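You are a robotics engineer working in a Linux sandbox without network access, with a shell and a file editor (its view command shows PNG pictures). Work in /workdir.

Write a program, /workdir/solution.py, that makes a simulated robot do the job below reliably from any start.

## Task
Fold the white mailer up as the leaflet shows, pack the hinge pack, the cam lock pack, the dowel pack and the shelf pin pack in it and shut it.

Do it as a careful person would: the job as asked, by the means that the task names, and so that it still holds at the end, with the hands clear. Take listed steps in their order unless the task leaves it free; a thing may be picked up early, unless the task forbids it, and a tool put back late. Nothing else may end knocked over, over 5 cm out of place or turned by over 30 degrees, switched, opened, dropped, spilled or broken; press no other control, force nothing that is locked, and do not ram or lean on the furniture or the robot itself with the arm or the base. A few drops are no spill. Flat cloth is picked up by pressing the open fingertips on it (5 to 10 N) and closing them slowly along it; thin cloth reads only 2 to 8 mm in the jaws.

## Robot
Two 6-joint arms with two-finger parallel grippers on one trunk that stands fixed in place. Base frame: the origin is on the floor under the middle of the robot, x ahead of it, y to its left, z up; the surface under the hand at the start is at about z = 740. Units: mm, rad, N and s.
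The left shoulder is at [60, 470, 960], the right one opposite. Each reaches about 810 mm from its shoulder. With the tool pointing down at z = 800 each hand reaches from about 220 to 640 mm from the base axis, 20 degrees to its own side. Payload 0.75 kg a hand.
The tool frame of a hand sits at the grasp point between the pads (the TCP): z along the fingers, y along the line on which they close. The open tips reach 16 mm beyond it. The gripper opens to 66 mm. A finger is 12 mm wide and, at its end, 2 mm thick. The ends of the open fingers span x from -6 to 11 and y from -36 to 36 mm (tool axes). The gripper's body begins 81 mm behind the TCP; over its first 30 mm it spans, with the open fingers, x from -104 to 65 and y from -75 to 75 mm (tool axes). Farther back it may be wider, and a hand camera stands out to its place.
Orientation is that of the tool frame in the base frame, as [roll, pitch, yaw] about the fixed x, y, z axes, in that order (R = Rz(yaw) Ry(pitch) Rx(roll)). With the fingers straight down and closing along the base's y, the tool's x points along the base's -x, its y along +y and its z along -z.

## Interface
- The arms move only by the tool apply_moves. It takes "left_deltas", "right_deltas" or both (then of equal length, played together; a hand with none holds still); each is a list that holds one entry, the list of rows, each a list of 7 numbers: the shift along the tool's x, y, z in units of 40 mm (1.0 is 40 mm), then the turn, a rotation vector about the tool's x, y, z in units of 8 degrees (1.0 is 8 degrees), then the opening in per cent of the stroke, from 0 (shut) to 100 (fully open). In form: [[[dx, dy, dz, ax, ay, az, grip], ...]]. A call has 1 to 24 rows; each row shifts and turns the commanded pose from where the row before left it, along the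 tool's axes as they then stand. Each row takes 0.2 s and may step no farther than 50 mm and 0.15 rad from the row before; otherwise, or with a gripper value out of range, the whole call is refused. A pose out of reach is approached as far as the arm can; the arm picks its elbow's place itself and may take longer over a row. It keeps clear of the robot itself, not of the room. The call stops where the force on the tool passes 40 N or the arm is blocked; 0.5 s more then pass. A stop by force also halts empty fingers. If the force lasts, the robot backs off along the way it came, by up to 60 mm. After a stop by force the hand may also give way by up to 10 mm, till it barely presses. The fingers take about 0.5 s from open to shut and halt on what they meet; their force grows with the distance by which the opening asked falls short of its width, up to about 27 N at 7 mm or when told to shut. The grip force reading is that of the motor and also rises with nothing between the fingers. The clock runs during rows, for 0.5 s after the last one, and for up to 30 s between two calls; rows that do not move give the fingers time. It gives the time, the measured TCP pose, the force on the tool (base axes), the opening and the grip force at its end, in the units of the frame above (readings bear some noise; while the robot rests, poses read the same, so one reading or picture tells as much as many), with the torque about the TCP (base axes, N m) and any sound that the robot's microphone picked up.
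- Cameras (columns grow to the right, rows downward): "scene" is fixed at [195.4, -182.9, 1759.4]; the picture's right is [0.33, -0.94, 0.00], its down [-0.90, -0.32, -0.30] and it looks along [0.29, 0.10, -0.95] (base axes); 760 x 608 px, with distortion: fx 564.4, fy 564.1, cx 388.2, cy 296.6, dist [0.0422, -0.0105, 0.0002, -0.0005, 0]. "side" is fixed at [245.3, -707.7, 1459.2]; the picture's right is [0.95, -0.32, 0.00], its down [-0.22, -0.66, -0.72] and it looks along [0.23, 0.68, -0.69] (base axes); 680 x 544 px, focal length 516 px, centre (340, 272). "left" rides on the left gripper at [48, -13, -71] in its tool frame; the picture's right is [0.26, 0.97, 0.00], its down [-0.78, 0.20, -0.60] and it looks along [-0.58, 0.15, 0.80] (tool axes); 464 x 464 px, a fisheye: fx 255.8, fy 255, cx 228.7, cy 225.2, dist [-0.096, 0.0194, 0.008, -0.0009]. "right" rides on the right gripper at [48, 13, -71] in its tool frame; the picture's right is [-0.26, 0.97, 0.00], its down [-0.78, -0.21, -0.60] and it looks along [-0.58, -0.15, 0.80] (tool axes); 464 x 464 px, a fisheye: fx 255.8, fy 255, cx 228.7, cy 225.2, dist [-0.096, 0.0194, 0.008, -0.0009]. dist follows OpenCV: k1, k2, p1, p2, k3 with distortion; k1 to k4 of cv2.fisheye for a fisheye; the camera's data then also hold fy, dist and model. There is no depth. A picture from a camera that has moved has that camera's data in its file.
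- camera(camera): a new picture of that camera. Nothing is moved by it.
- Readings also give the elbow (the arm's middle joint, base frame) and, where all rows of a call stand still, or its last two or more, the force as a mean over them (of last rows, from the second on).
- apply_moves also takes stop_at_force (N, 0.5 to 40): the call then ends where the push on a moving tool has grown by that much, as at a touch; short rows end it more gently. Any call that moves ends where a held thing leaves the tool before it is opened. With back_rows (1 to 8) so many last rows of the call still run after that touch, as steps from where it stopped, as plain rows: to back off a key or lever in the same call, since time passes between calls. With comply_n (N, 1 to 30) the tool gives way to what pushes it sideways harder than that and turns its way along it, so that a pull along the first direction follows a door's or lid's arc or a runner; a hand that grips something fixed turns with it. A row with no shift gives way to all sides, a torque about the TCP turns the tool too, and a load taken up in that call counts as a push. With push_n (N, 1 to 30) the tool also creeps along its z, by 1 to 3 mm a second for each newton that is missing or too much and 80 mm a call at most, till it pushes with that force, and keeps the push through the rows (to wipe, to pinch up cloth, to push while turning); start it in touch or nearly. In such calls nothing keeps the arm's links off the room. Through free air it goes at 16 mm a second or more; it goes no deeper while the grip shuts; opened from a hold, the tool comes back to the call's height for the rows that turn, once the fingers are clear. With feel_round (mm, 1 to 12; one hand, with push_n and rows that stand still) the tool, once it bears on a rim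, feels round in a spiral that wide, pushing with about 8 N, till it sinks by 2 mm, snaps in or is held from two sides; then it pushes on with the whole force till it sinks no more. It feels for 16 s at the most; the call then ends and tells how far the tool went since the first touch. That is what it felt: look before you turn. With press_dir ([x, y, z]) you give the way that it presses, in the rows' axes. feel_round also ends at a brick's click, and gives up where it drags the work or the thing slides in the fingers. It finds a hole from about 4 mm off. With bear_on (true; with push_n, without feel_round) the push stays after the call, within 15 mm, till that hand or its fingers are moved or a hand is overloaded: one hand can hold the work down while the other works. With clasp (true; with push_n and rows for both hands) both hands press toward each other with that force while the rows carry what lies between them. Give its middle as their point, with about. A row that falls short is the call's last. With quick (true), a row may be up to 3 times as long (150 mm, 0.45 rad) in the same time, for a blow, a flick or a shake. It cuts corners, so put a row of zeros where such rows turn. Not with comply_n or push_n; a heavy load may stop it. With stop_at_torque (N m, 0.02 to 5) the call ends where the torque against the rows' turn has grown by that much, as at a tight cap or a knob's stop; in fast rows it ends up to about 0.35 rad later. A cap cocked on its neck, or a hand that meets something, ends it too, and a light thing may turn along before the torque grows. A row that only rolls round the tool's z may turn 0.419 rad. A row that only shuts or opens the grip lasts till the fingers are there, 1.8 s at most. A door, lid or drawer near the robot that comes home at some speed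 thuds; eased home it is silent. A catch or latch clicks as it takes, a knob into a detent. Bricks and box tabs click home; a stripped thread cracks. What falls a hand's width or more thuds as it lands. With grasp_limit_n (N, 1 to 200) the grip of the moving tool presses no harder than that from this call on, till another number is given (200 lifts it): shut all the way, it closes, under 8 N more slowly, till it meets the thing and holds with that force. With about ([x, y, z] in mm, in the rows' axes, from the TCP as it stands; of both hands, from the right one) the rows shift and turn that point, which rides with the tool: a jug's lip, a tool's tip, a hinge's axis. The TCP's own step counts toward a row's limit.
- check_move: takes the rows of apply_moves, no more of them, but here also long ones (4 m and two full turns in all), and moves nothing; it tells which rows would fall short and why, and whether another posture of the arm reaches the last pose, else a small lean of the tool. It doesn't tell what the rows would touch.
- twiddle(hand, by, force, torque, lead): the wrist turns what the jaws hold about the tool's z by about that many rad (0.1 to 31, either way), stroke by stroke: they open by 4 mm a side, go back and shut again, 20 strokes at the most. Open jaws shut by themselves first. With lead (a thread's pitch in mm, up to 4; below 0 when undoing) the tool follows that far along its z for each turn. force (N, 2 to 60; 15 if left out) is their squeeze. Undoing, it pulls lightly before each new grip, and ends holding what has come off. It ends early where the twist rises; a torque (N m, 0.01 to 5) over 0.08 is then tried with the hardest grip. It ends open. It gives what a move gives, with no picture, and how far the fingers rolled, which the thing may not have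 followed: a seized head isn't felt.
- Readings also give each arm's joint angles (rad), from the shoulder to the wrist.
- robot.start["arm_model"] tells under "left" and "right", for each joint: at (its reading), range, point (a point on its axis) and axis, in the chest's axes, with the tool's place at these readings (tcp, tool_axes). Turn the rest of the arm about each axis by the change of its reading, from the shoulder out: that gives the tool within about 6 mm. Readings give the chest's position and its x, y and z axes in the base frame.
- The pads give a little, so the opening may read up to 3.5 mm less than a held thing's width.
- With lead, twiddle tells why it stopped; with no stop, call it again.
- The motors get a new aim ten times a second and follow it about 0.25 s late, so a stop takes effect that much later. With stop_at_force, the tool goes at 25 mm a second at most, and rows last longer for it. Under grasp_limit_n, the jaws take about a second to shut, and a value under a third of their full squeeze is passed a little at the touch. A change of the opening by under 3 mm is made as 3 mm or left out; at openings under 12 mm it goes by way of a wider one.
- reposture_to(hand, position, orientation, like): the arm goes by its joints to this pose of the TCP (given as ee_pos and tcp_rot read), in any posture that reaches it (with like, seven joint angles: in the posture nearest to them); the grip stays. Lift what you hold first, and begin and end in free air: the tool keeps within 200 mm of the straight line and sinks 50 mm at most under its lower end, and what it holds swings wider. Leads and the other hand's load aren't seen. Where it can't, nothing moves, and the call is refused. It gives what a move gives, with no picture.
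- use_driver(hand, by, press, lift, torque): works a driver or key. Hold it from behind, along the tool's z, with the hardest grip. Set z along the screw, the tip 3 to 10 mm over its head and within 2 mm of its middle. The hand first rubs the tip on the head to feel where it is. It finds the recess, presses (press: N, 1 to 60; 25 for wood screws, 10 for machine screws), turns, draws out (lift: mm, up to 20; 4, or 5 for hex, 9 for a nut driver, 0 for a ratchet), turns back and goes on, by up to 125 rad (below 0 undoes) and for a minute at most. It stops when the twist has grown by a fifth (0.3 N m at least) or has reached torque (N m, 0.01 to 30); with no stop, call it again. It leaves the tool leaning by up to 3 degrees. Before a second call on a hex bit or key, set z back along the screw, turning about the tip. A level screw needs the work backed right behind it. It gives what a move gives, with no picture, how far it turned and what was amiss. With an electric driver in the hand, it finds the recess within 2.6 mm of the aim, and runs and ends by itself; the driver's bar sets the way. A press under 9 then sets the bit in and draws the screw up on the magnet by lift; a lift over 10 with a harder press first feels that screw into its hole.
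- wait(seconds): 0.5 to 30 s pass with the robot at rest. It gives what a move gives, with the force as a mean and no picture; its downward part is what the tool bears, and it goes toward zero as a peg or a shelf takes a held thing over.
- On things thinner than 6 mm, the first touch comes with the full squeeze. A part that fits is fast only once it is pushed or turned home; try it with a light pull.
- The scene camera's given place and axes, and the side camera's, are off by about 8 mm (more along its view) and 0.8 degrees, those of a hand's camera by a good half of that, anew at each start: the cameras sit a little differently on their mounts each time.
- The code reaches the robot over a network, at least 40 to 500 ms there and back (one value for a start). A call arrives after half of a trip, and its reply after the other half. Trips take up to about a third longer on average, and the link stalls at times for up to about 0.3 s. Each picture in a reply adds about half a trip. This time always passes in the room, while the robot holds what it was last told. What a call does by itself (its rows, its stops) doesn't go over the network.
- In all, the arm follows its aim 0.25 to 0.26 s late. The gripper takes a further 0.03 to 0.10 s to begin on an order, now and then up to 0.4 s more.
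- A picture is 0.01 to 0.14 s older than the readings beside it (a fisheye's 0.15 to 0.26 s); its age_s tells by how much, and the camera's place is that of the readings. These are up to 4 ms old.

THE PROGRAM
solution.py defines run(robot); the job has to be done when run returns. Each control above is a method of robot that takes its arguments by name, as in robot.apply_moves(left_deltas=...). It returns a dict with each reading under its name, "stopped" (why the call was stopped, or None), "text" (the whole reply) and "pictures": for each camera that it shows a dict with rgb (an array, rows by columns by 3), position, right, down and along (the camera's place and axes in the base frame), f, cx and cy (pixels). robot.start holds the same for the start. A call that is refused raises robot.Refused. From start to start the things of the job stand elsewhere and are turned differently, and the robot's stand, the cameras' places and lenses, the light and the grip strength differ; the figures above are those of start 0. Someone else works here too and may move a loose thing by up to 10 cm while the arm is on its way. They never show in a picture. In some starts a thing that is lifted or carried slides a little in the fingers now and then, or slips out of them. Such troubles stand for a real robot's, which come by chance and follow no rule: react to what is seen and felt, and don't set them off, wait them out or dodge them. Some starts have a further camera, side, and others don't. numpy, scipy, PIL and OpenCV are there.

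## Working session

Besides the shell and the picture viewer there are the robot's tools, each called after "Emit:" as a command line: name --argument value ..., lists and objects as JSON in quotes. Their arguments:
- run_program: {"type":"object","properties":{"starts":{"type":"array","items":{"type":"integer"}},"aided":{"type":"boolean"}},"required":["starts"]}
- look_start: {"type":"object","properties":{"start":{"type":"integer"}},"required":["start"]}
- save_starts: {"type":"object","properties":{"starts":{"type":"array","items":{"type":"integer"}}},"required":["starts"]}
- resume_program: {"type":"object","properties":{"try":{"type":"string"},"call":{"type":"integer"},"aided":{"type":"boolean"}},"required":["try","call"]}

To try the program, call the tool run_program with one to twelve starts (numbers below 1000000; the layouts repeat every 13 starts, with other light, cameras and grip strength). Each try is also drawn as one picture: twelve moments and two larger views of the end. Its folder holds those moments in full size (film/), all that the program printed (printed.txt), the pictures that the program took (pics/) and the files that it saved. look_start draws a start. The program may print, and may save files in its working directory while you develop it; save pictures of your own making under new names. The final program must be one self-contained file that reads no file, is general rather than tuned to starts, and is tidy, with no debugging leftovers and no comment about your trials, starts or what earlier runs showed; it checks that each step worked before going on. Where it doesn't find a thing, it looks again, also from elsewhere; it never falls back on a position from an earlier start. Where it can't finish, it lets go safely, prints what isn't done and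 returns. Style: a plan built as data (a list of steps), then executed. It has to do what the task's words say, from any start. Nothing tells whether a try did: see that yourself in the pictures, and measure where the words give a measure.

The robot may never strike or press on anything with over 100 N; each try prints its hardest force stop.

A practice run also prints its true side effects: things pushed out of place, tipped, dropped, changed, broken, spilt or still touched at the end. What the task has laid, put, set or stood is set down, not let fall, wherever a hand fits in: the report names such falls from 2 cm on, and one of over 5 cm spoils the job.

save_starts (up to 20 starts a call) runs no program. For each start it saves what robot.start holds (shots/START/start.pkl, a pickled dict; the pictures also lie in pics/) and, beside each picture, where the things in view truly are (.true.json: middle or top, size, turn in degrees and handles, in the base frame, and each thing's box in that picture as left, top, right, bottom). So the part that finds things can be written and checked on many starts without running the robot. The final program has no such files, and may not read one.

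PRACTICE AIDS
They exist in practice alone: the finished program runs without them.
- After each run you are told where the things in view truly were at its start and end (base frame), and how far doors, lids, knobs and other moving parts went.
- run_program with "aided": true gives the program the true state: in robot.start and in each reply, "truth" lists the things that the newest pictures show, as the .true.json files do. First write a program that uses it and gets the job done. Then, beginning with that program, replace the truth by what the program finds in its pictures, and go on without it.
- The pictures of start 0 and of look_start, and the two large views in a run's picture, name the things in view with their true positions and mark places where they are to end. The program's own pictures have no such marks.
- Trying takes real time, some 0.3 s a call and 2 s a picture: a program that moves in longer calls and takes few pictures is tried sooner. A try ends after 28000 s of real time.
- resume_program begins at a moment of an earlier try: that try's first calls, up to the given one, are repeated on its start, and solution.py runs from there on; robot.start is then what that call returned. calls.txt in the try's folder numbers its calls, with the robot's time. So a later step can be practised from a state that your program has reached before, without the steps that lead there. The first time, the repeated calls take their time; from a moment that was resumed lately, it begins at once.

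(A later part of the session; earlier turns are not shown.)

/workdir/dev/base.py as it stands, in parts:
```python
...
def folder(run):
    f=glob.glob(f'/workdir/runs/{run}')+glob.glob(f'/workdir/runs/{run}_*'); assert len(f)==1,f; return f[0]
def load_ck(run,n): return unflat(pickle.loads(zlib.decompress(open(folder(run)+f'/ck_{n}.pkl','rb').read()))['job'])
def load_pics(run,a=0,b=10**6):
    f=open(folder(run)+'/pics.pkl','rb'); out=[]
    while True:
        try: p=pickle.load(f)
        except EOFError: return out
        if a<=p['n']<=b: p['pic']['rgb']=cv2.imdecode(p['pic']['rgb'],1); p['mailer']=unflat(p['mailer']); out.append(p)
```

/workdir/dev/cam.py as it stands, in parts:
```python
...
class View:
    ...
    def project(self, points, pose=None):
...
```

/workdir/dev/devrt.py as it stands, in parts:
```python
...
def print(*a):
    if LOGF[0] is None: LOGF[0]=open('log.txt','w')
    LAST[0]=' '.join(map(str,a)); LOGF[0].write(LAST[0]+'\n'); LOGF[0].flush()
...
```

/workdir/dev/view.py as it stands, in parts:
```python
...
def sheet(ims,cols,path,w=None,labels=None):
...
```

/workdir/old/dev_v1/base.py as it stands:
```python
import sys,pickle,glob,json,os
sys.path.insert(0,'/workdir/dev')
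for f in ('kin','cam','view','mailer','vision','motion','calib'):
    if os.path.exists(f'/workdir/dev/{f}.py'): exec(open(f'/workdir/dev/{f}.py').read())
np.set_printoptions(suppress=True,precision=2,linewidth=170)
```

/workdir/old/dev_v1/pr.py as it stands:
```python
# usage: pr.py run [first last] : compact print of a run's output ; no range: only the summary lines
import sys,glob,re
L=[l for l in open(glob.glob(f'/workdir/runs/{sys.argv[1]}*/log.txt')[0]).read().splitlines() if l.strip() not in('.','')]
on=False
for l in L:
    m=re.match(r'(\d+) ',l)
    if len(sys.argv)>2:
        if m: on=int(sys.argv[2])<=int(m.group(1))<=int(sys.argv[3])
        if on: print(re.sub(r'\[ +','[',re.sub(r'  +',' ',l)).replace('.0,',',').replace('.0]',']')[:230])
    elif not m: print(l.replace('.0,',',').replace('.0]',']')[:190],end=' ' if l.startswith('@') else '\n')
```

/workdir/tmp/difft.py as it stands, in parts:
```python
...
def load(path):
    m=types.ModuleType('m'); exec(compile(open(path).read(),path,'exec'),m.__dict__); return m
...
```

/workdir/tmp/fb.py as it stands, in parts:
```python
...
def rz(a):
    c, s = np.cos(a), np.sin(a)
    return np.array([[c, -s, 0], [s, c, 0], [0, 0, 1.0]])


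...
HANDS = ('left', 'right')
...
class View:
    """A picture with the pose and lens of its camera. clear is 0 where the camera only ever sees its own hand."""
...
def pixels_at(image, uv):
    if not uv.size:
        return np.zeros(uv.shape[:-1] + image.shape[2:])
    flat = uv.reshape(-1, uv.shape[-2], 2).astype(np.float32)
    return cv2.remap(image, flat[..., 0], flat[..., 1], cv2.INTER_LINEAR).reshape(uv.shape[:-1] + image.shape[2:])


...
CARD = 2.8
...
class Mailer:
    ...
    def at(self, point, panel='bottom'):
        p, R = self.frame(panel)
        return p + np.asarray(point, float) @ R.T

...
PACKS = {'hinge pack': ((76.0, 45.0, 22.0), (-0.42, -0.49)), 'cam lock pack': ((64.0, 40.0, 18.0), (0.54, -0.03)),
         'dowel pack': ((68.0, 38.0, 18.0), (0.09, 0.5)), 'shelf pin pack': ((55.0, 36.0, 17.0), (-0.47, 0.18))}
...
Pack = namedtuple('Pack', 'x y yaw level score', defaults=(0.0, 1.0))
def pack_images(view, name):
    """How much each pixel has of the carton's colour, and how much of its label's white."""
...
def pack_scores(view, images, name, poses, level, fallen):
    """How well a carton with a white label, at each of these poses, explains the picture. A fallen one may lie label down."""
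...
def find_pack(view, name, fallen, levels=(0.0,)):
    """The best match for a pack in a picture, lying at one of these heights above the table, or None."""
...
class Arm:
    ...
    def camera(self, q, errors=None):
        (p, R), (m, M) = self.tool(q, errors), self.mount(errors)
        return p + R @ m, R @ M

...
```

Emit:
run_program --starts '[123,120,117,113]' --aided true

```text
start 123: the program ran to its end; ended at 1145 s after 504 calls; force stops 0; side effects: none; picture: runs/088_start123/film.png
truly, at the start (base frame, mm): white mailer middle [357.0, -32.0, 741.0], turned -115.0 degrees; hinge pack middle [526.0, 344.0, 751.0], turned -166.0 degrees; white mailer inside top [361.0, -34.0, 743.0], turned -115.0 degrees; cam lock pack middle [401.0, 339.0, 749.0], turned 7.0 degrees; dowel pack middle [488.0, -304.0, 749.0], turned -102.0 degrees; shelf pin pack middle [260.0, -329.0, 748.0], turned 141.0 degrees; white mailer right back ear middle [382.0, -177.0, 741.0], turned to 0.0 degrees (shut 90.0, open 0.0); white mailer back wall middle [435.0, -69.0, 741.0], turned to -0.0 degrees (shut 90.0, open 0.0); white mailer right outer wall middle [302.0, -148.0, 741.0], turned to -0.0 degrees (shut 90.0, open 0.0); white mailer right lid wing middle [465.0, -204.0, 741.0], turned to 0.0 degrees (shut 90.0, open 0.0); white mailer left front ear middle [332.0, 112.0, 741.0], turned to -0.0 degrees (shut 90.0, open 0.0); white mailer right wall top middle [288.0, -177.0, 741.0], turned to 0.0 degrees (shut 90.0, open 0.0); white mailer lid middle [511.0, -105.0, 741.0], turned to -0.0 degrees (shut 90.0, open 0.0); white mailer right inner wall middle [275.0, -207.0, 741.0], turned to 0.0 degrees (shut 90.0, open 0.0); white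 mailer left outer wall middle [412.0, 84.0, 741.0], turned to -0.0 degrees (shut 90.0, open 0.0); white mailer left wall top middle [426.0, 113.0, 741.0], turned to 0.0 degrees (shut 90.0, open 0.0)
truly, at the end (base frame, mm): white mailer middle [368.0, 0.0, 741.0], turned -87.0 degrees; hinge pack middle [370.0, 30.0, 754.0], turned -177.0 degrees; white mailer inside top [372.0, 0.0, 743.0], turned -87.0 degrees; cam lock pack middle [366.0, 31.0, 774.0], turned 3.0 degrees; dowel pack middle [372.0, -29.0, 752.0], turned 2.0 degrees; shelf pin pack middle [279.0, -421.0, 748.0], turned 141.0 degrees; white mailer left lid wing middle [415.0, 111.0, 856.0], turned to 0.1 degrees (shut 90.0, open 0.0); white mailer right lid wing middle [425.0, -106.0, 856.0], turned to 0.6 degrees (shut 90.0, open 0.0); white mailer left wall top middle [364.0, 95.0, 801.0], turned to 90.1 degrees (shut 90.0, open 0.0); white mailer right wall top middle [373.0, -95.0, 800.0], turned to 90.7 degrees (shut 90.0, open 0.0); white mailer tuck flap middle [414.0, 2.0, 936.0], turned to -1.5 degrees (shut 90.0, open 0.0); white mailer left outer wall middle [364.0, 99.0, 771.0], turned to 89.5 degrees (shut 90.0, open 0.0); white mailer right outer wall middle [373.0, -98.0, 771.0], turned to 89.5 degrees (shut 90.0, open 0.0); white mailer left inner wall middle [364.0, 91.0, 771.0], turned to 89.2 degrees (shut 90.0, open 0.0); white mailer right inner wall middle [373.0, -91.0, 771.0], turned to 88.6 degrees (shut 90.0, open 0.0); white mailer right back ear middle [405.0, -93.0, 770.0], turned to 89.5 degrees (shut 90.0, open 0.0)
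truly, parts that move: white mailer right back ear turns from 90 (shut) to 0 (open) degrees: 0 at the start, -1.1 to 130.6 on the way, 89.5 at the end; white mailer back wall turns from 90 (shut) to 0 (open) degrees: -0 at the start, -0 to 89.5 on the way, 89.1 at the end; white mailer right outer wall turns from 90 (shut) to 0 (open) degrees: -0 at the start, -0 to 90.4 on the way, 89.5 at the end; white mailer right lid wing turns from 90 (shut) to 0 (open) degrees: 0 at the start, 0 to 1.3 on the way, 0.6 at the end; white mailer left front ear turns from 90 (shut) to 0 (open) degrees: -0 at the start, -38.4 to 142.9 on the way, 89.5 at the end; white mailer right wall top turns from 90 (shut) to 0 (open) degrees: 0 at the start, 0 to 99.2 on the way, 90.7 at the end; white mailer lid turns from 90 (shut) to 0 (open) degrees: -0 at the start, -0 to 20.7 on the way, 6.2 at the end; white mailer right inner wall turns from 90 (shut) to 0 (open) degrees: 0 at the start, 0 to 107.9 on the way, 88.6 at the end
UNFINISHED at 12 pack the dowel pack it did not work in 4 attempts

start 120: the program ran to its end; ended at 1175 s after 407 calls; force stops 0; side effects: none; picture: runs/088_start120/film.png
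truly, at the start (base frame, mm): white mailer middle [356.0, -55.0, 741.0], turned -76.0 degrees; hinge pack middle [509.0, 297.0, 751.0], turned -142.0 degrees; white mailer inside top [360.0, -54.0, 743.0], turned -76.0 degrees; cam lock pack middle [251.0, 288.0, 749.0], turned -109.0 degrees; dowel pack middle [251.0, -309.0, 749.0], turned 49.0 degrees; shelf pin pack middle [548.0, -317.0, 748.0], turned -9.0 degrees; white mailer right inner wall middle [402.0, -243.0, 741.0], turned to 0.0 degrees (shut 90.0, open 0.0); white mailer right wall top middle [394.0, -212.0, 741.0], turned to 0.0 degrees (shut 90.0, open 0.0); white mailer right outer wall middle [386.0, -180.0, 741.0], turned to -0.0 degrees (shut 90.0, open 0.0); white mailer left inner wall middle [310.0, 132.0, 741.0], turned to 0.0 degrees (shut 90.0, open 0.0); white mailer left wall top middle [317.0, 101.0, 741.0], turned to 0.0 degrees (shut 90.0, open 0.0); white mailer left outer wall middle [325.0, 69.0, 741.0], turned to -0.0 degrees (shut 90.0, open 0.0); white mailer right front ear middle [302.0, -192.0, 741.0], turned to -0.0 degrees (shut 90.0, open 0.0); white mailer left back ear middle [409.0, 81.0, 741.0], turned to 0.0 degrees (shut 90.0, open 0.0); white mailer right back ear middle [467.0, -151.0, 741.0], turned to 0.0 degrees (shut 90.0, open 0.0); white mailer left front ear middle [245.0, 41.0, 741.0], turned to -0.0 degrees (shut 90.0, open 0.0)
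truly, at the end (base frame, mm): white mailer middle [370.0, 4.0, 741.0], turned -89.0 degrees; hinge pack middle [366.0, 34.0, 754.0], turned 1.0 degrees; white mailer inside top [374.0, 4.0, 743.0], turned -89.0 degrees; cam lock pack middle [368.0, 36.0, 774.0], turned 1.0 degrees; dowel pack middle [370.0, -29.0, 752.0], turned -180.0 degrees; shelf pin pack middle [374.0, -30.0, 769.0], turned 2.0 degrees; white mailer right wall top middle [372.0, -91.0, 801.0], turned to 89.5 degrees (shut 90.0, open 0.0); white mailer left wall top middle [368.0, 99.0, 801.0], turned to 90.3 degrees (shut 90.0, open 0.0); white mailer right outer wall middle [372.0, -95.0, 771.0], turned to 89.5 degrees (shut 90.0, open 0.0); white mailer right front ear middle [340.0, -92.0, 770.0], turned to 89.5 degrees (shut 90.0, open 0.0); white mailer left outer wall middle [368.0, 102.0, 771.0], turned to 89.5 degrees (shut 90.0, open 0.0); white mailer right inner wall middle [372.0, -88.0, 772.0], turned to 89.8 degrees (shut 90.0, open 0.0); white mailer left front ear middle [336.0, 98.0, 770.0], turned to 89.5 degrees (shut 90.0, open 0.0); white mailer right lid wing middle [372.0, -81.0, 777.0], turned to 95.2 degrees (shut 90.0, open 0.0); white mailer right back ear middle [403.0, -91.0, 769.0], turned to 89.5 degrees (shut 90.0, open 0.0); white mailer left inner wall middle [368.0, 95.0, 771.0], turned to 89.0 degrees (shut 90.0, open 0.0)
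truly, parts that move: white mailer right inner wall turns from 90 (shut) to 0 (open) degrees: 0 at the start, 0 to 107.1 on the way, 89.8 at the end; white mailer right wall top turns from 90 (shut) to 0 (open) degrees: 0 at the start, 0 to 98.9 on the way, 89.5 at the end; white mailer right outer wall turns from 90 (shut) to 0 (open) degrees: -0 at the start, -0 to 90.4 on the way, 89.5 at the end; white mailer left inner wall turns from 90 (shut) to 0 (open) degrees: 0 at the start, 0 to 109.2 on the way, 89 at the end; white mailer left wall top turns from 90 (shut) to 0 (open) degrees: 0 at the start, -0.7 to 98.1 on the way, 90.3 at the end; white mailer left outer wall turns from 90 (shut) to 0 (open) degrees: -0 at the start, -0.3 to 90.4 on the way, 89.5 at the end; white mailer right front ear turns from 90 (shut) to 0 (open) degrees: -0 at the start, -17.5 to 140.9 on the way, 89.5 at the end; white mailer left back ear turns from 90 (shut) to 0 (open) degrees: 0 at the start, -7.7 to 132.7 on the way, 89.5 at the end
@18 press the lid shut: call 407, 1174 s, attempts 1

start 117: the program ran to its end; ended at 1133 s after 418 calls; force stops 0; side effects: none; picture: runs/088_start117/film.png
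truly, at the start (base frame, mm): white mailer middle [339.0, -84.0, 741.0], turned -121.0 degrees; hinge pack middle [683.0, 164.0, 751.0], turned 13.0 degrees; white mailer inside top [342.0, -86.0, 743.0], turned -121.0 degrees; cam lock pack middle [479.0, 331.0, 749.0], turned 121.0 degrees; dowel pack middle [385.0, -405.0, 749.0], turned -13.0 degrees; shelf pin pack middle [567.0, -364.0, 748.0], turned 8.0 degrees; white mailer right lid wing middle [428.0, -266.0, 741.0], turned to 0.0 degrees (shut 90.0, open 0.0); white mailer right back ear middle [348.0, -231.0, 741.0], turned to 0.0 degrees (shut 90.0, open 0.0); white mailer left front ear middle [329.0, 62.0, 741.0], turned to -0.0 degrees (shut 90.0, open 0.0); white mailer tuck flap middle [553.0, -215.0, 741.0], turned to -0.0 degrees (shut 90.0, open 0.0); white mailer lid middle [484.0, -173.0, 741.0], turned to -0.0 degrees (shut 90.0, open 0.0); white mailer front wall middle [266.0, -39.0, 741.0], turned to 0.0 degrees (shut 90.0, open 0.0); white mailer left outer wall middle [406.0, 25.0, 741.0], turned to -0.0 degrees (shut 90.0, open 0.0); white mailer left wall top middle [423.0, 53.0, 741.0], turned to 0.0 degrees (shut 90.0, open 0.0); white mailer back wall middle [412.0, -129.0, 741.0], turned to -0.0 degrees (shut 90.0, open 0.0); white mailer right wall top middle [255.0, -221.0, 741.0], turned to 0.0 degrees (shut 90.0, open 0.0)
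truly, at the end (base frame, mm): white mailer middle [367.0, 0.0, 741.0], turned -89.0 degrees; hinge pack middle [367.0, 30.0, 754.0], turned 1.0 degrees; white mailer inside top [371.0, 0.0, 743.0], turned -89.0 degrees; cam lock pack middle [373.0, 28.0, 774.0], turned -1.0 degrees; dowel pack middle [372.0, -35.0, 752.0], turned 180.0 degrees; shelf pin pack middle [372.0, -37.0, 769.0], turned 1.0 degrees; white mailer left wall top middle [366.0, 96.0, 801.0], turned to 88.9 degrees (shut 90.0, open 0.0); white mailer right wall top middle [368.0, -95.0, 801.0], turned to 90.0 degrees (shut 90.0, open 0.0); white mailer left outer wall middle [366.0, 99.0, 771.0], turned to 89.5 degrees (shut 90.0, open 0.0); white mailer left front ear middle [335.0, 95.0, 770.0], turned to 89.5 degrees (shut 90.0, open 0.0); white mailer right outer wall middle [368.0, -98.0, 771.0], turned to 89.5 degrees (shut 90.0, open 0.0); white mailer left inner wall middle [367.0, 92.0, 772.0], turned to 90.4 degrees (shut 90.0, open 0.0); white mailer right front ear middle [336.0, -95.0, 770.0], turned to 89.5 degrees (shut 90.0, open 0.0); white mailer left lid wing middle [367.0, 86.0, 777.0], turned to 94.8 degrees (shut 90.0, open 0.0); white mailer right inner wall middle [368.0, -91.0, 772.0], turned to 89.3 degrees (shut 90.0, open 0.0); white mailer left back ear middle [397.0, 96.0, 769.0], turned to 89.5 degrees (shut 90.0, open 0.0)
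truly, parts that move: white mailer right lid wing turns from 90 (shut) to 0 (open) degrees: 0 at the start, 0 to 161.5 on the way, 95 at the end; white mailer right back ear turns from 90 (shut) to 0 (open) degrees: 0 at the start, -1.1 to 133.2 on the way, 89.5 at the end; white mailer left front ear turns from 90 (shut) to 0 (open) degrees: -0 at the start, -39.1 to 142.4 on the way, 89.5 at the end; white mailer tuck flap turns from 90 (shut) to 0 (open) degrees: -0 at the start, -0.1 to 122.6 on the way, 88.3 at the end; white mailer lid turns from 90 (shut) to 0 (open) degrees: -0 at the start, -9.2 to 91.3 on the way, 91.3 at the end; white mailer front wall turns from 90 (shut) to 0 (open) degrees: 0 at the start, 0 to 143.2 on the way, 89.3 at the end; white mailer left outer wall turns from 90 (shut) to 0 (open) degrees: -0 at the start, -0.1 to 90.5 on the way, 89.5 at the end; white mailer left wall top turns from 90 (shut) to 0 (open) degrees: 0 at the start, -0.9 to 97.2 on the way, 88.9 at the end
@18 press the lid shut: call 418, 1132 s, attempts 1

start 113: the program ran to its end; ended at 1140 s after 399 calls; force stops 0; side effects: none; picture: runs/088_start113/film.png
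truly, at the start (base frame, mm): white mailer middle [355.0, 50.0, 741.0], turned -94.0 degrees; hinge pack middle [574.0, 369.0, 751.0], turned -149.0 degrees; white mailer inside top [359.0, 50.0, 743.0], turned -94.0 degrees; cam lock pack middle [477.0, 402.0, 749.0], turned 91.0 degrees; dowel pack middle [315.0, -303.0, 749.0], turned 132.0 degrees; shelf pin pack middle [462.0, -208.0, 748.0], turned 160.0 degrees; white mailer right outer wall middle [346.0, -78.0, 741.0], turned to -0.0 degrees (shut 90.0, open 0.0); white mailer right wall top middle [344.0, -111.0, 741.0], turned to 0.0 degrees (shut 90.0, open 0.0); white mailer right inner wall middle [342.0, -143.0, 741.0], turned to 0.0 degrees (shut 90.0, open 0.0); white mailer right front ear middle [262.0, -64.0, 741.0], turned to -0.0 degrees (shut 90.0, open 0.0); white mailer right back ear middle [431.0, -76.0, 741.0], turned to 0.0 degrees (shut 90.0, open 0.0); white mailer left inner wall middle [369.0, 243.0, 741.0], turned to 0.0 degrees (shut 90.0, open 0.0); white mailer left wall top middle [367.0, 210.0, 741.0], turned to 0.0 degrees (shut 90.0, open 0.0); white mailer front wall middle [270.0, 56.0, 741.0], turned to 0.0 degrees (shut 90.0, open 0.0); white mailer left outer wall middle [365.0, 178.0, 741.0], turned to -0.0 degrees (shut 90.0, open 0.0); white mailer back wall middle [441.0, 44.0, 741.0], turned to -0.0 degrees (shut 90.0, open 0.0)
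truly, at the end (base frame, mm): white mailer middle [371.0, 2.0, 741.0], turned -91.0 degrees; hinge pack middle [375.0, 30.0, 754.0], turned 179.0 degrees; white mailer inside top [375.0, 2.0, 743.0], turned -91.0 degrees; cam lock pack middle [375.0, 31.0, 774.0], turned -3.0 degrees; dowel pack middle [374.0, -32.0, 752.0], turned 0.0 degrees; white mailer left wall top middle [372.0, 98.0, 800.0], turned to 92.3 degrees (shut 90.0, open 0.0); white mailer right wall top middle [369.0, -93.0, 801.0], turned to 88.7 degrees (shut 90.0, open 0.0); white mailer left outer wall middle [372.0, 101.0, 771.0], turned to 89.5 degrees (shut 90.0, open 0.0); white mailer left front ear middle [340.0, 98.0, 770.0], turned to 89.5 degrees (shut 90.0, open 0.0); white mailer right outer wall middle [369.0, -96.0, 771.0], turned to 89.5 degrees (shut 90.0, open 0.0); white mailer right front ear middle [337.0, -92.0, 770.0], turned to 89.5 degrees (shut 90.0, open 0.0); white mailer left inner wall middle [372.0, 94.0, 771.0], turned to 87.0 degrees (shut 90.0, open 0.0); white mailer left lid wing middle [373.0, 88.0, 777.0], turned to 94.4 degrees (shut 90.0, open 0.0); white mailer right inner wall middle [369.0, -89.0, 772.0], turned to 90.6 degrees (shut 90.0, open 0.0); white mailer right lid wing middle [370.0, -83.0, 777.0], turned to 93.6 degrees (shut 90.0, open 0.0); white mailer left back ear middle [403.0, 97.0, 769.0], turned to 89.5 degrees (shut 90.0, open 0.0)
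truly, parts that move: white mailer right outer wall turns from 90 (shut) to 0 (open) degrees: -0 at the start, -0 to 90.4 on the way, 89.5 at the end; white mailer right wall top turns from 90 (shut) to 0 (open) degrees: 0 at the start, 0 to 97.9 on the way, 88.7 at the end; white mailer right inner wall turns from 90 (shut) to 0 (open) degrees: 0 at the start, 0 to 107.5 on the way, 90.6 at the end; white mailer right front ear turns from 90 (shut) to 0 (open) degrees: -0 at the start, -18.9 to 136 on the way, 89.5 at the end; white mailer right back ear turns from 90 (shut) to 0 (open) degrees: 0 at the start, -1.1 to 135.3 on the way, 89.5 at the end; white mailer left inner wall turns from 90 (shut) to 0 (open) degrees: 0 at the start, 0 to 109.7 on the way, 87 at the end; white mailer left wall top turns from 90 (shut) to 0 (open) degrees: 0 at the start, -0.7 to 98.6 on the way, 92.3 at the end; white mailer front wall turns from 90 (shut) to 0 (open) degrees: 0 at the start, 0 to 143.1 on the way, 89.1 at the end
@18 press the lid shut: call 399, 1138 s, attempts 1
```

```bash
cd /workdir; python3 dev/pr.py 088_start120 40 68 | grep -v "over the\|see" | cut -c1-110; python3 dev/pr.py 088_start117 40 52 | cut -c1-110; awk '{printf "%s ", $1":"$2":"substr($4,1,3)} END{print ""}' runs/087_start120/calls.txt | cut -c560-1100; ls runs/087_start120/pics | grep png | sed -n 22,44p | tr '\n' ' '; echo;  ls runs/087_start117/pics | grep png | sed -n 22,60p | tr '\n' ' '; ls runs/087_start120/film
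```

```text
== 088_start120
44 grip | l [-303 232 18] e[1 -1 -1] F[2 3 -3] o44 M[356 -55 741] -76 t0 
45 carry | l [-349 236 37] e[0 0 -2] F[3 5 -4] o44 M[356 -55 741] -76 t0 
46 set down | l [-349 235 5] e[-1 -1 -2] F[2 2 9] o44 M[356 -55 741] -76 t0 
47 let go | l [-350 233 2] e[-2 -3 -5] F[1 2 0] o54 M[356 -55 741] -76 t0 
48 off the pack | l [-349 236 62] e[0 0 0] F[-1 -1 -2] o54 M[356 -55 741] -76 t0 
51 grip | l [-357 -21 20] e[1 0 1] F[-1 0 -3] o39 M[356 -55 741] -76 t0 
52 carry | l [-478 41 37] e[1 0 -2] F[0 -1 1] o39 M[356 -55 741] -76 t0 
53 set down | l [-479 39 4] e[0 -3 -3] F[1 1 6] o39 M[356 -55 741] -76 t0 
54 let go | l [-479 38 4] e[0 -4 -3] F[0 0 2] o49 M[356 -55 741] -76 t0 
55 off the pack | l [-478 44 63] e[1 2 1] F[0 0 -3] o49 M[356 -55 741] -76 t0 
58 grip | r [221 -164 18] e[0 -2 -1] F[1 -1 -3] o36 M[356 -55 741] -76 t0 
59 carry | r [336 -159 40] e[-1 0 1] F[0 3 -1] o36 M[356 -55 741] -76 t0 
60 set down | r [338 -162 5] e[1 -2 -2] F[0 1 3] o36 M[356 -55 741] -76 t0 
61 let go | r [338 -164 5] e[1 -4 -2] F[0 -1 1] o47 M[356 -55 741] -76 t0 
62 off the pack | r [337 -159 62] e[0 1 0] F[-1 -1 -3] o47 M[356 -55 741] -76 t0 
@2 make room: call 68, 130 s, attempts 1 h:(499 340 9 s0.69)T[502 341 751] c:(278 420 41 s1.02)T[280 421 749] 
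== 088_start117
42 over the pack | l [-378 152 67] e[-1 1 5] F[1 1 2] o66 M[339 -84 741] -121 t0 
44 grip | l [-378 149 11] e[1 -2 -8] F[1 4 -4] o44 M[339 -84 741] -121 t0 
45 carry | l [-495 -40 40] e[-2 2 1] F[0 5 -4] o44 M[339 -84 741] -121 t0 
46 set down | l [-494 -43 9] e[-1 0 2] F[1 -5 9] o44 M[339 -84 741] -121 t0 
47 let go | l [-495 -45 4] e[-2 -2 -3] F[0 -4 1] o54 M[339 -84 741] -121 t0 
48 off the pack | l [-495 -41 65] e[-2 2 3] F[0 5 -4] o54 M[339 -84 741] -121 t0 
50 over the pack | l [-426 -94 64] e[-1 3 2] F[-1 1 2] o60 M[339 -84 741] -121 t0 
52 grip | l [-428 -95 20] e[-2 3 1] F[-1 4 -3] o39 M[339 -84 741] -121 t0 
 49:92.0:app 50:92.3:cam 51:97.6:app 52:99.0:app 53:100.4:app 54:103.2:app 55:104.5:app 56:105.8:app 57:107.2:app 58:108.7:app 59:112.1:app 60:113.0:rep 61:114.1:app 62:115.5:app 63:117.6:app 64:120.2:app 65:121.1:rep 66:123.5:app 67:123.7:cam 68:126.8:app 69:127.1:cam 70:127.4:cam 71:127.8:cam 72:132.9:app 73:133.1:cam 74:137.3:app 75:141.3:app 76:143.6:app 77:145.0:app 78:146.7:app 79:150.3:app 80:150.5:cam 81:155.0:app 82:157.9:app 83:160.3:app 84:161.6:app 85:163.3:app 86:165.4:app 87:165.6:cam 88:168.7:app 89:169.0:cam 90:169.3:ca
045_right.png 047_scene.png 049_scene.png 051_left.png 061_left.png 083_scene.png 085_scene.png 086_left.png 087_right.png 089_left.png 098_right.png 107_scene.png 109_scene.png 110_left.png 111_right.png 117_scene.png 118_left.png 119_right.png 126_scene.png 127_left.png 128_right.png 138_scene.png 139_left.png 
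044_right.png 047_scene.png 049_scene.png 052_left.png 057_left.png 074_scene.png 076_scene.png 077_left.png 078_right.png 085_scene.png 089_left.png 098_left.png 106_right.png 115_scene.png 117_scene.png 118_left.png 119_right.png 125_scene.png 126_left.png 127_right.png 134_scene.png 135_left.png 136_right.png 146_scene.png 147_left.png 148_right.png 170_scene.png 171_left.png 172_right.png 202_scene.png 203_left.png 204_right.png 213_scene.png 214_left.png 215_right.png 233_scene.png 234_left.png 235_right.png 253_scene.png 00_0s.png
01_70s.png
02_115s.png
03_195s.png
04_352s.png
05_491s.png
06_596s.png
07_771s.png
08_962s.png
09_1144s.png
10_1200s.png
11_1288s.png
```

```bash
cd /workdir; sed -n 38,56p runs/087_start120/calls.txt | tr '\n' ';'; cat > solution.py <<'E'
import numpy as np
def run(robot):
    s=robot.start
    print([l for l in s['text'].splitlines() if l.startswith(('left','stop'))])
    for c in ('scene','left'): robot.camera(camera=c)
E
```

```text
38 69.3 s apply_moves;39 69.6 s camera;40 70.8 s apply_moves;41 71.1 s camera;42 75.2 s apply_moves;43 75.4 s camera;44 79.5 s apply_moves;45 82.3 s apply_moves;46 84.6 s apply_moves;47 86.0 s apply_moves;48 87.5 s apply_moves;49 92.0 s apply_moves;50 92.3 s camera;51 97.6 s apply_moves;52 99.0 s apply_moves;53 100.4 s apply_moves;54 103.2 s apply_moves;55 104.5 s apply_moves;56 105.8 s apply_moves;
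```

Emit:
resume_program --try "087_start120" --call 53

```text
start 120: the program ran to its end; ended at 101 s after 2 calls; force stops 1, the hardest at 51 N; side effects: sp pack cam is still touched; picture: runs/089_start120/film.png
truly, at the start (base frame, mm): white mailer middle [356.0, -55.0, 741.0], turned -76.0 degrees; hinge pack middle [509.0, 297.0, 751.0], turned -142.0 degrees; white mailer inside top [360.0, -54.0, 743.0], turned -76.0 degrees; cam lock pack middle [251.0, 288.0, 749.0], turned -109.0 degrees; dowel pack middle [251.0, -309.0, 749.0], turned 49.0 degrees; shelf pin pack middle [548.0, -317.0, 748.0], turned -9.0 degrees; white mailer right inner wall middle [402.0, -243.0, 741.0], turned to 0.0 degrees (shut 90.0, open 0.0); white mailer right wall top middle [394.0, -212.0, 741.0], turned to 0.0 degrees (shut 90.0, open 0.0); white mailer right outer wall middle [386.0, -180.0, 741.0], turned to -0.0 degrees (shut 90.0, open 0.0); white mailer left inner wall middle [310.0, 132.0, 741.0], turned to 0.0 degrees (shut 90.0, open 0.0); white mailer left wall top middle [317.0, 101.0, 741.0], turned to 0.0 degrees (shut 90.0, open 0.0); white mailer left outer wall middle [325.0, 69.0, 741.0], turned to -0.0 degrees (shut 90.0, open 0.0); white mailer right front ear middle [302.0, -192.0, 741.0], turned to -0.0 degrees (shut 90.0, open 0.0); white mailer left back ear middle [409.0, 81.0, 741.0], turned to 0.0 degrees (shut 90.0, open 0.0); white mailer right back ear middle [467.0, -151.0, 741.0], turned to 0.0 degrees (shut 90.0, open 0.0); white mailer left front ear middle [245.0, 41.0, 741.0], turned to -0.0 degrees (shut 90.0, open 0.0)
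truly, at the end (base frame, mm): white mailer middle [356.0, -55.0, 741.0], turned -76.0 degrees; hinge pack middle [502.0, 342.0, 751.0], turned -172.0 degrees; white mailer inside top [360.0, -54.0, 743.0], turned -76.0 degrees; cam lock pack middle [271.0, 280.0, 749.0], turned -108.0 degrees; dowel pack middle [251.0, -309.0, 749.0], turned 49.0 degrees; shelf pin pack middle [548.0, -317.0, 748.0], turned -9.0 degrees; white mailer left inner wall middle [310.0, 132.0, 741.0], turned to 0.0 degrees (shut 90.0, open 0.0); white mailer left wall top middle [317.0, 101.0, 741.0], turned to 0.0 degrees (shut 90.0, open 0.0); white mailer left outer wall middle [325.0, 69.0, 741.0], turned to -0.0 degrees (shut 90.0, open 0.0); white mailer left front ear middle [245.0, 41.0, 741.0], turned to -0.0 degrees (shut 90.0, open 0.0); white mailer left back ear middle [409.0, 81.0, 741.0], turned to 0.0 degrees (shut 90.0, open 0.0); white mailer left lid wing middle [496.0, 91.0, 741.0], turned to 0.0 degrees (shut 90.0, open 0.0); white mailer right inner wall middle [402.0, -243.0, 741.0], turned to 0.0 degrees (shut 90.0, open 0.0); white mailer front wall middle [273.0, -76.0, 741.0], turned to 0.0 degrees (shut 90.0, open 0.0); white mailer back wall middle [439.0, -35.0, 741.0], turned to -0.0 degrees (shut 90.0, open 0.0); white mailer right wall top middle [394.0, -212.0, 741.0], turned to 0.0 degrees (shut 90.0, open 0.0)
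truly, parts that move: white mailer right inner wall turns from 90 (shut) to 0 (open) degrees: 0 at the start, 0 to 0 on the way, 0 at the end; white mailer right wall top turns from 90 (shut) to 0 (open) degrees: 0 at the start, 0 to 0 on the way, 0 at the end; white mailer right outer wall turns from 90 (shut) to 0 (open) degrees: -0 at the start, -0 to -0 on the way, -0 at the end; white mailer left inner wall turns from 90 (shut) to 0 (open) degrees: 0 at the start, 0 to 0 on the way, 0 at the end; white mailer left wall top turns from 90 (shut) to 0 (open) degrees: 0 at the start, 0 to 0 on the way, 0 at the end; white mailer left outer wall turns from 90 (shut) to 0 (open) degrees: -0 at the start, -0 to -0 on the way, -0 at the end; white mailer right front ear turns from 90 (shut) to 0 (open) degrees: -0 at the start, -0 to -0 on the way, -0 at the end; white mailer left back ear turns from 90 (shut) to 0 (open) degrees: 0 at the start, 0 to 0 on the way, 0 at the end
['left_ee_pos: [252.4, 292.2, 775.3]', 'left_tcp_rot: [3.129, -0.113, -1.894]', 'left_ft_force: [-3.3, 2.4, 7.8]', 'left_torque: [-0.1, -0.29, 0.1]', 'left_opening: 59.3', 'left_grip_force: 0.0', 'left_joint angles: [0.661, 0.208, 0.0, 2.464, 0.255, 0.456, 1.681]', 'left_elbow: [154.8, 395.9, 1240.9]', "left joints allow a turn about the tool's z of: [4.712, -1.396]", 'stops so far: 1, the hardest at 51 N', 'stopped in row 4 (left hand): the force on the tool passed its limit at 51 N (the readings are from after the stop); the commanded pose is now the measured one']
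```

```bash
cd /workdir; ls runs/089_start120/pics; python3 - <<'E'
exec(open('/workdir/dev/base.py').read())
fs=['runs/087_start120/pics/061_left.png']+sorted(glob.glob('runs/089_start120/pics/*left.png'))[-1:]+['runs/087_start117/pics/052_left.png','runs/087_start117/pics/057_left.png']
sheet([cv2.imread(f)[...,::-1] for f in fs],4,'tmp/s.png',400,[f[5:16]+f[-13:-4] for f in fs])
for f,n in zip(fs,['cam lock pack']*2+['hinge pack']*2):
    J=json.load(open(f[:-3]+'json')); J['rgb']=cv2.imread(f)[...,::-1]; print(np.round(find_pack(View(J),n,False),2))
E
sed -n 39,66p runs/087_start117/calls.txt | tr '\n' ';'
```

```text
069_scene.json
069_scene.png
070_left.json
070_left.png
[246.96 288.48   1.22   0.     1.18]
[270.46 280.29   1.24   0.     0.94]
[691.71 161.43   0.16   0.     0.99]
[756.39 214.36   0.21   0.     0.66]
39 63.0 s camera;40 64.0 s apply_moves;41 64.1 s camera;42 69.1 s apply_moves;43 69.2 s camera;44 73.0 s apply_moves;45 75.0 s apply_moves;46 76.2 s apply_moves;47 76.2 s camera;48 77.5 s apply_moves;49 78.7 s apply_moves;50 79.7 s apply_moves;51 80.9 s apply_moves;52 83.9 s apply_moves;53 86.0 s apply_moves;54 86.8 s reposture_to;55 87.8 s apply_moves;56 89.0 s apply_moves;57 90.2 s apply_moves;58 91.0 s apply_moves;59 91.8 s reposture_to;60 92.6 s apply_moves;61 92.7 s camera;62 94.2 s apply_moves;63 94.3 s camera;64 94.4 s camera;65 94.5 s camera;66 100.3 s apply_moves;
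```

View /workdir/tmp/s.png

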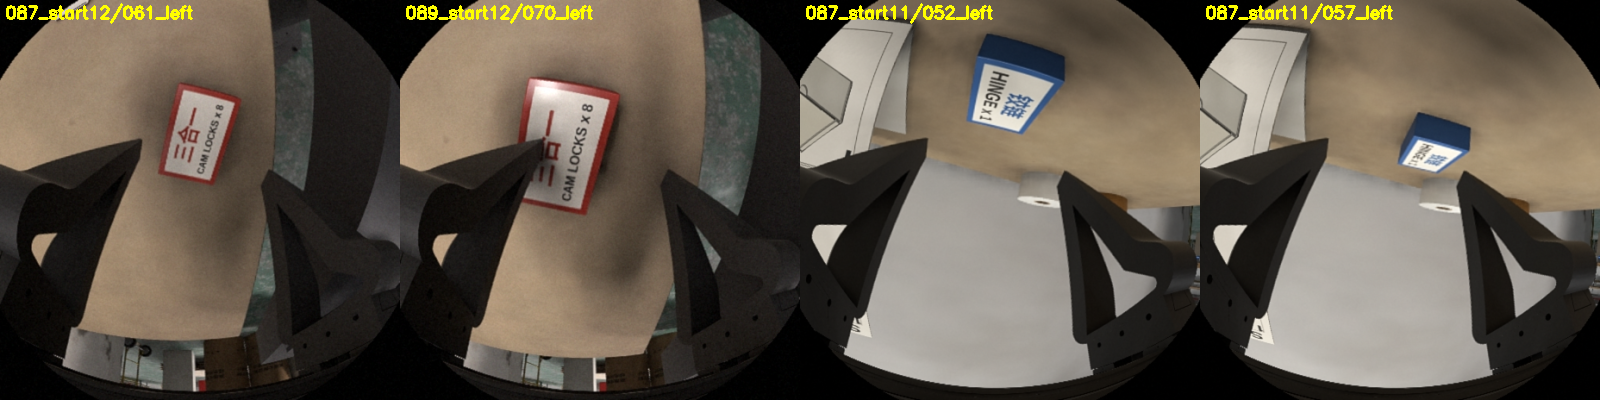

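```bash
cd /workdir; cat > tmp/mkset.py <<'E'
exec(open('/workdir/dev/base.py').read())
S=[]
for d in sorted(glob.glob('runs/073_*')+glob.glob('runs/083_*')+glob.glob('runs/088_*')):
    run=d.split('/')[1]; P=load_pics(run); cks=sorted(int(f.split('_')[-1][:-4]) for f in glob.glob(d+'/ck_*.pkl'))
    job=load_ck(run,1); n={k:pickle.loads(zlib.decompress(open(d+f'/ck_{k}.pkl','rb').read()))['n'] for k in cks}
    a,b=n[9],n.get(13,n[max(cks)]+70)
    for p in P:
        if not (n[0]<p['n']<=n[2] or a<p['n']<=b) or p['pose'] is None: continue
        T={k:(t['centre'],t['yaw'],t.get('tilt')) for k,t in p['truth'].items() if k in PACKS}
        clear=job.body.arms[p['cam']].clear if p['cam'] in HANDS else None
        S.append(dict(run=run,n=p['n'],cam=p['cam'],pic=p['pic'],pose=p['pose'],T=T,late=p['n']>a,clear=clear,tag=p['tag']))
pickle.dump(S,open('tmp/set.pkl','wb')); print(len(S))
E
python3 tmp/mkset.py; cat dev/cam.py; cat > tmp/px.py <<'E'
exec(open('/workdir/dev/base.py').read())
S=pickle.load(open('tmp/set.pkl','rb'))
# colour of the dowel's border and of the table, in close views
for s in S:
    if 'dowel pack' not in s['T']: continue
    c,yaw,_=s['T']['dowel pack']; v=View(s['pic'],s['pose'])
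    if not s['late'] or s['cam'] not in HANDS or np.linalg.norm(v.p-c)>200: continue
    pts=np.array([(u,w,9) for u in np.linspace(-30,30,25) for w in (-17.3,17.3)])@rz(np.radians(yaw)).T+c
    uv=v.project(pts).round().astype(int).clip(2,460); rgb=s['pic']['rgb'].astype(float)
    pat=np.array([min(rgb[y-2:y+3,x-2:x+3].reshape(-1,3),key=lambda q:(q[2]+12)/(q[1]+12)) for x,y in uv])
    log=np.log(rgb+12); ch=-np.diff(log,axis=2); tb=(np.linalg.norm(ch-(0.12,0.15),axis=2)<0.14)&(log[...,0]>np.log(80))
    m=np.median(pat,0); print(s['run'][4:],s['n'],'in' if abs(c[1])<100 else 'out',m,-np.diff(np.log(m+12)),'table',np.median(rgb[tb],0),np.median(ch[tb],0))
E
python3 tmp/px.py | cut -c1-130 | head -48
```

```text
604
# ---------------------------------------------------------------- cameras
class View:
    """A picture with the pose and lens of its camera. clear is 0 where the camera only ever sees its own hand."""

    def __init__(self, picture, pose=None, clear=None):
        self.rgb = picture['rgb']
        self.clear = np.ones(self.rgb.shape[:2], np.float32) if clear is None else clear
        self.focal = np.array([picture['f'], picture.get('fy', picture['f'])], float)
        self.centre = np.array([picture['cx'], picture['cy']], float)
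        self.fisheye = picture.get('model') == 'fisheye'
        self.dist = np.array(picture.get('dist', np.zeros(5)), float)
        if pose is None:
            u, _, vt = np.linalg.svd(np.column_stack([picture['right'], picture['down'], picture['along']]))
            pose = np.array(picture['position'], float), u @ vt
        self.p, self.R = pose

    def project(self, points, pose=None):
        p, R = pose or (self.p, self.R)
        c = (np.asarray(points, float) - p) @ R
        k = self.dist
        if self.fisheye:
            r = np.maximum(np.hypot(c[..., 0], c[..., 1]), 1e-9)
            t = np.minimum(np.arctan2(r, c[..., 2]), 1.6)
            t2 = t * t
            xy = c[..., :2] * (t * (1 + t2 * (k[0] + t2 * (k[1] + t2 * (k[2] + t2 * k[3])))) / r)[..., None]
        else:
            x, y = c[..., 0] / c[..., 2], c[..., 1] / c[..., 2]
            r2 = x * x + y * y
            g = 1 + r2 * (k[0] + r2 * (k[1] + r2 * k[4]))
            xy = np.stack([x * g + 2 * k[2] * x * y + k[3] * (r2 + 2 * x * x),
                           y * g + k[2] * (r2 + 2 * y * y) + 2 * k[3] * x * y], -1)
        return xy * self.focal + self.centre

    def rays(self, pixels):
        xy = ((np.asarray(pixels, float) - self.centre) / self.focal).reshape(-1, 1, 2)
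        if self.fisheye:
            xy = cv2.fisheye.undistortPoints(xy, np.eye(3), self.dist)
        else:
            xy = cv2.undistortPoints(xy, np.eye(3), self.dist)
        d = np.column_stack([xy.reshape(-1, 2), np.ones(len(xy))]) @ self.R.T
        return d / np.linalg.norm(d, axis=1, keepdims=True)

    def on_plane(self, pixels, z):
        d = self.rays(pixels)
        return self.p + d * ((z - self.p[2]) / d[:, 2:])


def pixels_at(image, uv):
    if not uv.size:
        return np.zeros(uv.shape[:-1] + image.shape[2:])
    flat = uv.reshape(-1, uv.shape[-2], 2).astype(np.float32)
    return cv2.remap(image, flat[..., 0], flat[..., 1], cv2.INTER_LINEAR).reshape(uv.shape[:-1] + image.shape[2:])


def clear_of_hand(views):
    """What is dark in all of a hand camera's pictures is the hand itself."""
    light = np.max([cv2.blur(view.rgb.max(2), (3, 3)) / np.percentile(view.rgb.max(2), 70) for view in views], 0)
    hand = cv2.morphologyEx((light < 0.45).astype(np.uint8), cv2.MORPH_CLOSE, np.ones((9, 9), np.uint8))
    return 1 - cv2.dilate(hand, np.ones((11, 11), np.uint8)).astype(np.float32)

start33 310 out [131.5  97.   28.5] [0.27 0.99] table [123. 102.  83.] [0.16 0.19]
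start34 290 out [161. 141.  58.] [0.12 0.78] table [123. 117. 101.] [0.04 0.13]
start35 275 out [138.5 107.5  28. ] [0.23 1.09] table [127. 112.  91.] [0.12 0.18]
start36 293 out [166.  139.   88.5] [0.16 0.41] table [158. 139. 117.] [0.12 0.16]
start37 299 out [143.  125.   43.5] [0.12 0.9 ] table [121. 118. 104.] [0.02 0.12]
start38 295 out [171.5 139.   84. ] [0.19 0.45] table [161. 140. 123.] [0.13 0.11]
start39 315 out [181. 149.  55.] [0.18 0.88] table [153. 139. 120.] [0.09 0.13]
start40 289 out [152.  123.   55.5] [0.19 0.69] table [134. 117.  97.] [0.12 0.17]
start41 293 out [146.  125.5  63.5] [0.14 0.6 ] table [145. 139. 124.] [0.04 0.11]
start42 338 out [130.5 103.   43. ] [0.21 0.74] table [138. 121. 105.] [0.12 0.13]
start43 296 out [158.5 123.   62.5] [0.23 0.59] table [152. 128. 103.] [0.16 0.19]
start43 311 in [165.5 140.5  94.5] [0.15 0.36] table [120. 102.  84.] [0.14 0.16]
start43 316 in [174.5 153.  110.5] [0.12 0.3 ] table [124. 107.  90.] [0.14 0.17]
start44 309 out [141. 113.  80.] [0.2  0.31] table [142. 123. 104.] [0.14 0.15]
start44 324 in [172.  153.  125.5] [0.11 0.18] table [135. 117. 101.] [0.12 0.12]
start44 329 in [139.  119.   84.5] [0.14 0.31] table [108.  94.  82.] [0.13 0.14]
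start45 291 out [126.5 104.   52.5] [0.18 0.59] table [122. 107.  87.] [0.12 0.17]
start46 293 out [171.  138.5  48. ] [0.2  0.92] table [152. 135. 122.] [0.11 0.1 ]
start46 308 in [166.  151.5 113. ] [0.08 0.27] table [136. 123. 110.] [0.09 0.1 ]
start46 313 in [209. 183. 140.] [0.13 0.25] table [159. 141. 128.] [0.11 0.1 ]
start47 291 out [208.5 182.5  97. ] [0.13 0.58] table [176. 163. 151.] [0.07 0.07]
start47 306 in [159.  137.5 103. ] [0.13 0.26] table [125.  113.  102.5] [0.09 0.09]
start47 311 in [212.5 192.5 149.5] [0.09 0.24] table [159. 147. 137.] [0.07 0.07]
start48 285 out [165.5 137.  107.5] [0.18 0.22] table [161. 139. 111.] [0.14 0.2 ]
start49 293 out [138.5 106.5  57.5] [0.24 0.53] table [148. 128. 112.] [0.13 0.13]
start49 307 in [162.5 133.   87.5] [0.19 0.38] table [110.  96.  90.] [0.15 0.14]
start49 312 in [169. 139.  84.] [0.18 0.45] table [139. 120. 104.] [0.13 0.13]
start50 300 out [155.  125.5  55. ] [0.19 0.72] table [145. 129. 109.] [0.11 0.15]
start113 284 out [128.  99.  22.] [0.23 1.18] table [118. 103.  83.] [0.12 0.19]
start117 296 out [174.5 138.5  64.5] [0.21 0.68] table [175. 150. 122.] [0.14 0.19]
start120 290 out [131.  102.5  42.5] [0.22 0.74] table [134. 118. 100.] [0.11 0.15]
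start120 305 in [170.5 142.5  91. ] [0.17 0.41] table [114. 103.  93.] [0.1  0.12]
start123 321 out [183. 140.  80.] [0.25 0.5 ] table [214. 178. 138.] [0.18 0.23]
start123 335 in [245.  221.  155.5] [0.1  0.33] table [166. 141. 115.] [0.15 0.19]
start123 340 in [240.5 217.  165. ] [0.1  0.26] table [162. 137. 110.] [0.15 0.17]
start123 385 in [219.  183.5 127. ] [0.17 0.34] table [154. 133. 107.] [0.15 0.18]
```

```bash
cd /workdir; cat > tmp/ev.py <<'E'
exec(open('/workdir/dev/base.py').read())
S=[s for s in pickle.load(open('tmp/set.pkl','rb')) if s['late']]
def images2(view,name,ground):
    log = np.log(cv2.GaussianBlur(view.rgb.astype(np.float32), (0, 0), 0.7) + 12)
    chroma, light = -np.diff(log, axis=2), log[..., 2]
    uv=view.project(ground)
    colour = np.array(PACKS[name][1], np.float32)
    offset = chroma - np.median(pixels_at(chroma,uv),0).astype(np.float32)
    share = offset @ colour / (colour @ colour) - 0.8 * np.abs(offset @ (colour[::-1] * (1, -1))) / (colour @ colour)
    floor = 0.36 if colour.sum() < -0.5 else 0.12
    tint = np.clip((share - floor) / 0.45, 0, 1).astype(np.float32)
    return tint, (np.clip((light - np.median(pixels_at(light,uv))) / 0.45, 0, 1) * (1 - tint)).astype(np.float32)
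def local(view,images,name,pose,level):
    for step, turn, counts in ((1.5, 3.0, (5, 5, 3)), (0.5, 1.0, (2, 2, 2))):
        grid = np.stack(np.meshgrid(*[np.arange(-n, n + 1) for n in counts]), -1).reshape(-1, 3)
        poses = pose + grid * (step, step, np.radians(turn))
        scores = pack_scores(view, images, name, poses, level, False); pose = poses[np.argmax(scores)]
    return pose,scores.max()
R=[]; cache={}
for s in S:
    run=s['run']
    if run not in cache:
        ks=[k for k in (10,11,12,13) if os.path.exists(folder(run)+f'/ck_{k}.pkl')]
        cache[run]=[(pickle.loads(zlib.decompress(open(folder(run)+f'/ck_{k}.pkl','rb').read()))['n'],load_ck(run,k)) for k in ks]
    job=next((j for n,j in cache[run] if s['n']<=n),cache[run][-1][1]); spots=dict(cache[run][-1][1].spots); spots.setdefault('dowel pack',Pack(34,3,0,CARD)); M=job.mailer
    v=View(s['pic'],s['pose']); ground=M.at(np.array([(x,y,0) for x in range(-84,85,12) for y in range(-48,49,12)]))
    uv=v.project(M.at((0,0,20)))
    if not (0<uv[0]<v.rgb.shape[1] and 0<uv[1]<v.rgb.shape[0]): continue
    kind=s['cam'] if s['cam'] not in HANDS else 'close' if np.linalg.norm(v.p-M.at((0,0,0)))<235 else 'ready' if s['tag']=='see' else 'other'
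    if kind in('other','side'): continue
    for k,(name,spot) in enumerate(spots.items()):
        done=[n for n,j in cache[run]]
        step=sum(s['n']>n for n in done)
        if step>k: continue
        if step<k-1: continue
        present=step==k and (name not in s['T'] or abs(s['T'][name][0][1])<100)
        w=M.at((spot.x,spot.y,0)); pose=np.array([w[0],w[1],M.yaw+np.pi/2])
        a=local(v,pack_images(v,name),name,pose,spot.level); b=local(v,images2(v,name,ground),name,pose,spot.level)
        R.append((run,s['n'],kind,name,present,a[1],b[1]))
pickle.dump(R,open('tmp/ev.pkl','wb'))
for name in PACKS:
  for kind in('scene','ready','close'):
    for pr in(True,False):
        X=np.array([r[5:] for r in R if r[2]==kind and r[3]==name and r[4]==pr])
        if len(X): print(name[:5],kind,pr,len(X),'old',np.percentile(X[:,0],[0,10,50,90,100]),'card',np.percentile(X[:,1],[0,10,50,90,100]))
print([(r[1],r[2],round(r[5],2),round(r[6],2)) for r in R if r[0]=='088_start123' and r[3]=='dowel pack'])
E
python3 tmp/ev.py
```

```text
Traceback (most recent call last):
  File "/workdir/tmp/ev.py", line 25, in <module>
    job=next((j for n,j in cache[run] if s['n']<=n),cache[run][-1][1]); spots=dict(cache[run][-1][1].spots); spots.setdefault('dowel pack',Pack(34,3,0,CARD)); M=job.mailer
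                                                                                   ^^^^^^^^^^^^^^^^^^^^^^^
AttributeError: 'Job' object has no attribute 'spots'
```

```bash
cd /workdir; sed -i "s/spots=dict(cache\[run\]\[-1\]\[1\].spots)/J=cache[run][-1][1]; spots=dict(getattr(J,'spots',None) or J.stowed)/" tmp/ev.py; python3 tmp/ev.py
```

```text
hinge scene True 22 old [0.21 0.44 0.54 0.7  0.74] card [0.13 0.22 0.31 0.37 0.41]
hinge ready True 44 old [0.22 0.31 0.49 0.72 0.74] card [0.12 0.19 0.3  0.48 0.51]
hinge close True 4 old [0.39 0.39 0.45 0.74 0.85] card [0.31 0.31 0.34 0.46 0.51]
cam l scene True 22 old [0.24 0.34 0.5  0.6  0.66] card [0.25 0.51 0.66 0.93 0.99]
cam l scene False 24 old [0.06 0.07 0.14 0.25 0.27] card [0.06 0.06 0.12 0.24 0.26]
cam l ready True 44 old [0.3  0.37 0.49 0.73 0.84] card [0.38 0.49 0.59 0.84 0.88]
cam l ready False 46 old [0.05 0.07 0.1  0.13 0.16] card [0.05 0.06 0.11 0.13 0.17]
cam l close True 13 old [0.66 0.68 0.71 0.8  1.01] card [0.77 0.94 0.97 1.   1.02]
cam l close False 6 old [0.1  0.1  0.12 0.17 0.18] card [0.05 0.06 0.09 0.14 0.14]
dowel scene True 24 old [0.23 0.32 0.48 0.67 0.7 ] card [0.24 0.32 0.57 0.85 0.92]
dowel scene False 24 old [0.06 0.07 0.15 0.22 0.26] card [0.06 0.06 0.14 0.22 0.26]
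dowel ready True 46 old [0.11 0.22 0.42 0.69 0.75] card [0.05 0.22 0.48 0.74 0.79]
dowel ready False 46 old [0.05 0.07 0.13 0.18 0.24] card [0.04 0.06 0.12 0.19 0.26]
dowel close True 14 old [0.62 0.67 0.8  0.88 0.92] card [0.78 0.79 0.93 0.97 0.98]
dowel close False 15 old [0.15 0.15 0.16 0.22 0.22] card [0.07 0.1  0.16 0.19 0.22]
shelf scene True 21 old [0.34 0.41 0.51 0.88 0.88] card [0.35 0.37 0.5  0.68 0.72]
shelf scene False 21 old [0.18 0.2  0.25 0.27 0.28] card [0.17 0.2  0.24 0.27 0.28]
shelf ready True 42 old [0.21 0.39 0.57 0.75 0.81] card [0.2  0.43 0.58 0.74 0.79]
shelf ready False 42 old [0.02 0.03 0.07 0.11 0.22] card [0.02 0.03 0.07 0.12 0.24]
shelf close False 11 old [0.14 0.15 0.19 0.24 0.24] card [0.15 0.16 0.19 0.24 0.24]
[(317, 'scene', np.float32(0.11), np.float32(0.07)), (318, 'ready', np.float32(0.16), np.float32(0.19)), (319, 'ready', np.float32(0.14), np.float32(0.18)), (330, 'scene', np.float32(0.31), np.float32(0.28)), (331, 'ready', np.float32(0.36), np.float32(0.39)), (332, 'ready', np.float32(0.37), np.float32(0.41)), (335, 'close', np.float32(0.62), np.float32(0.78)), (340, 'close', np.float32(0.64), np.float32(0.8)), (344, 'scene', np.float32(0.31), np.float32(0.28)), (380, 'scene', np.float32(0.23), np.float32(0.24)), (381, 'ready', np.float32(0.33), np.float32(0.37)), (382, 'ready', np.float32(0.33), np.float32(0.38)), (385, 'close', np.float32(0.73), np.float32(0.78))]
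```

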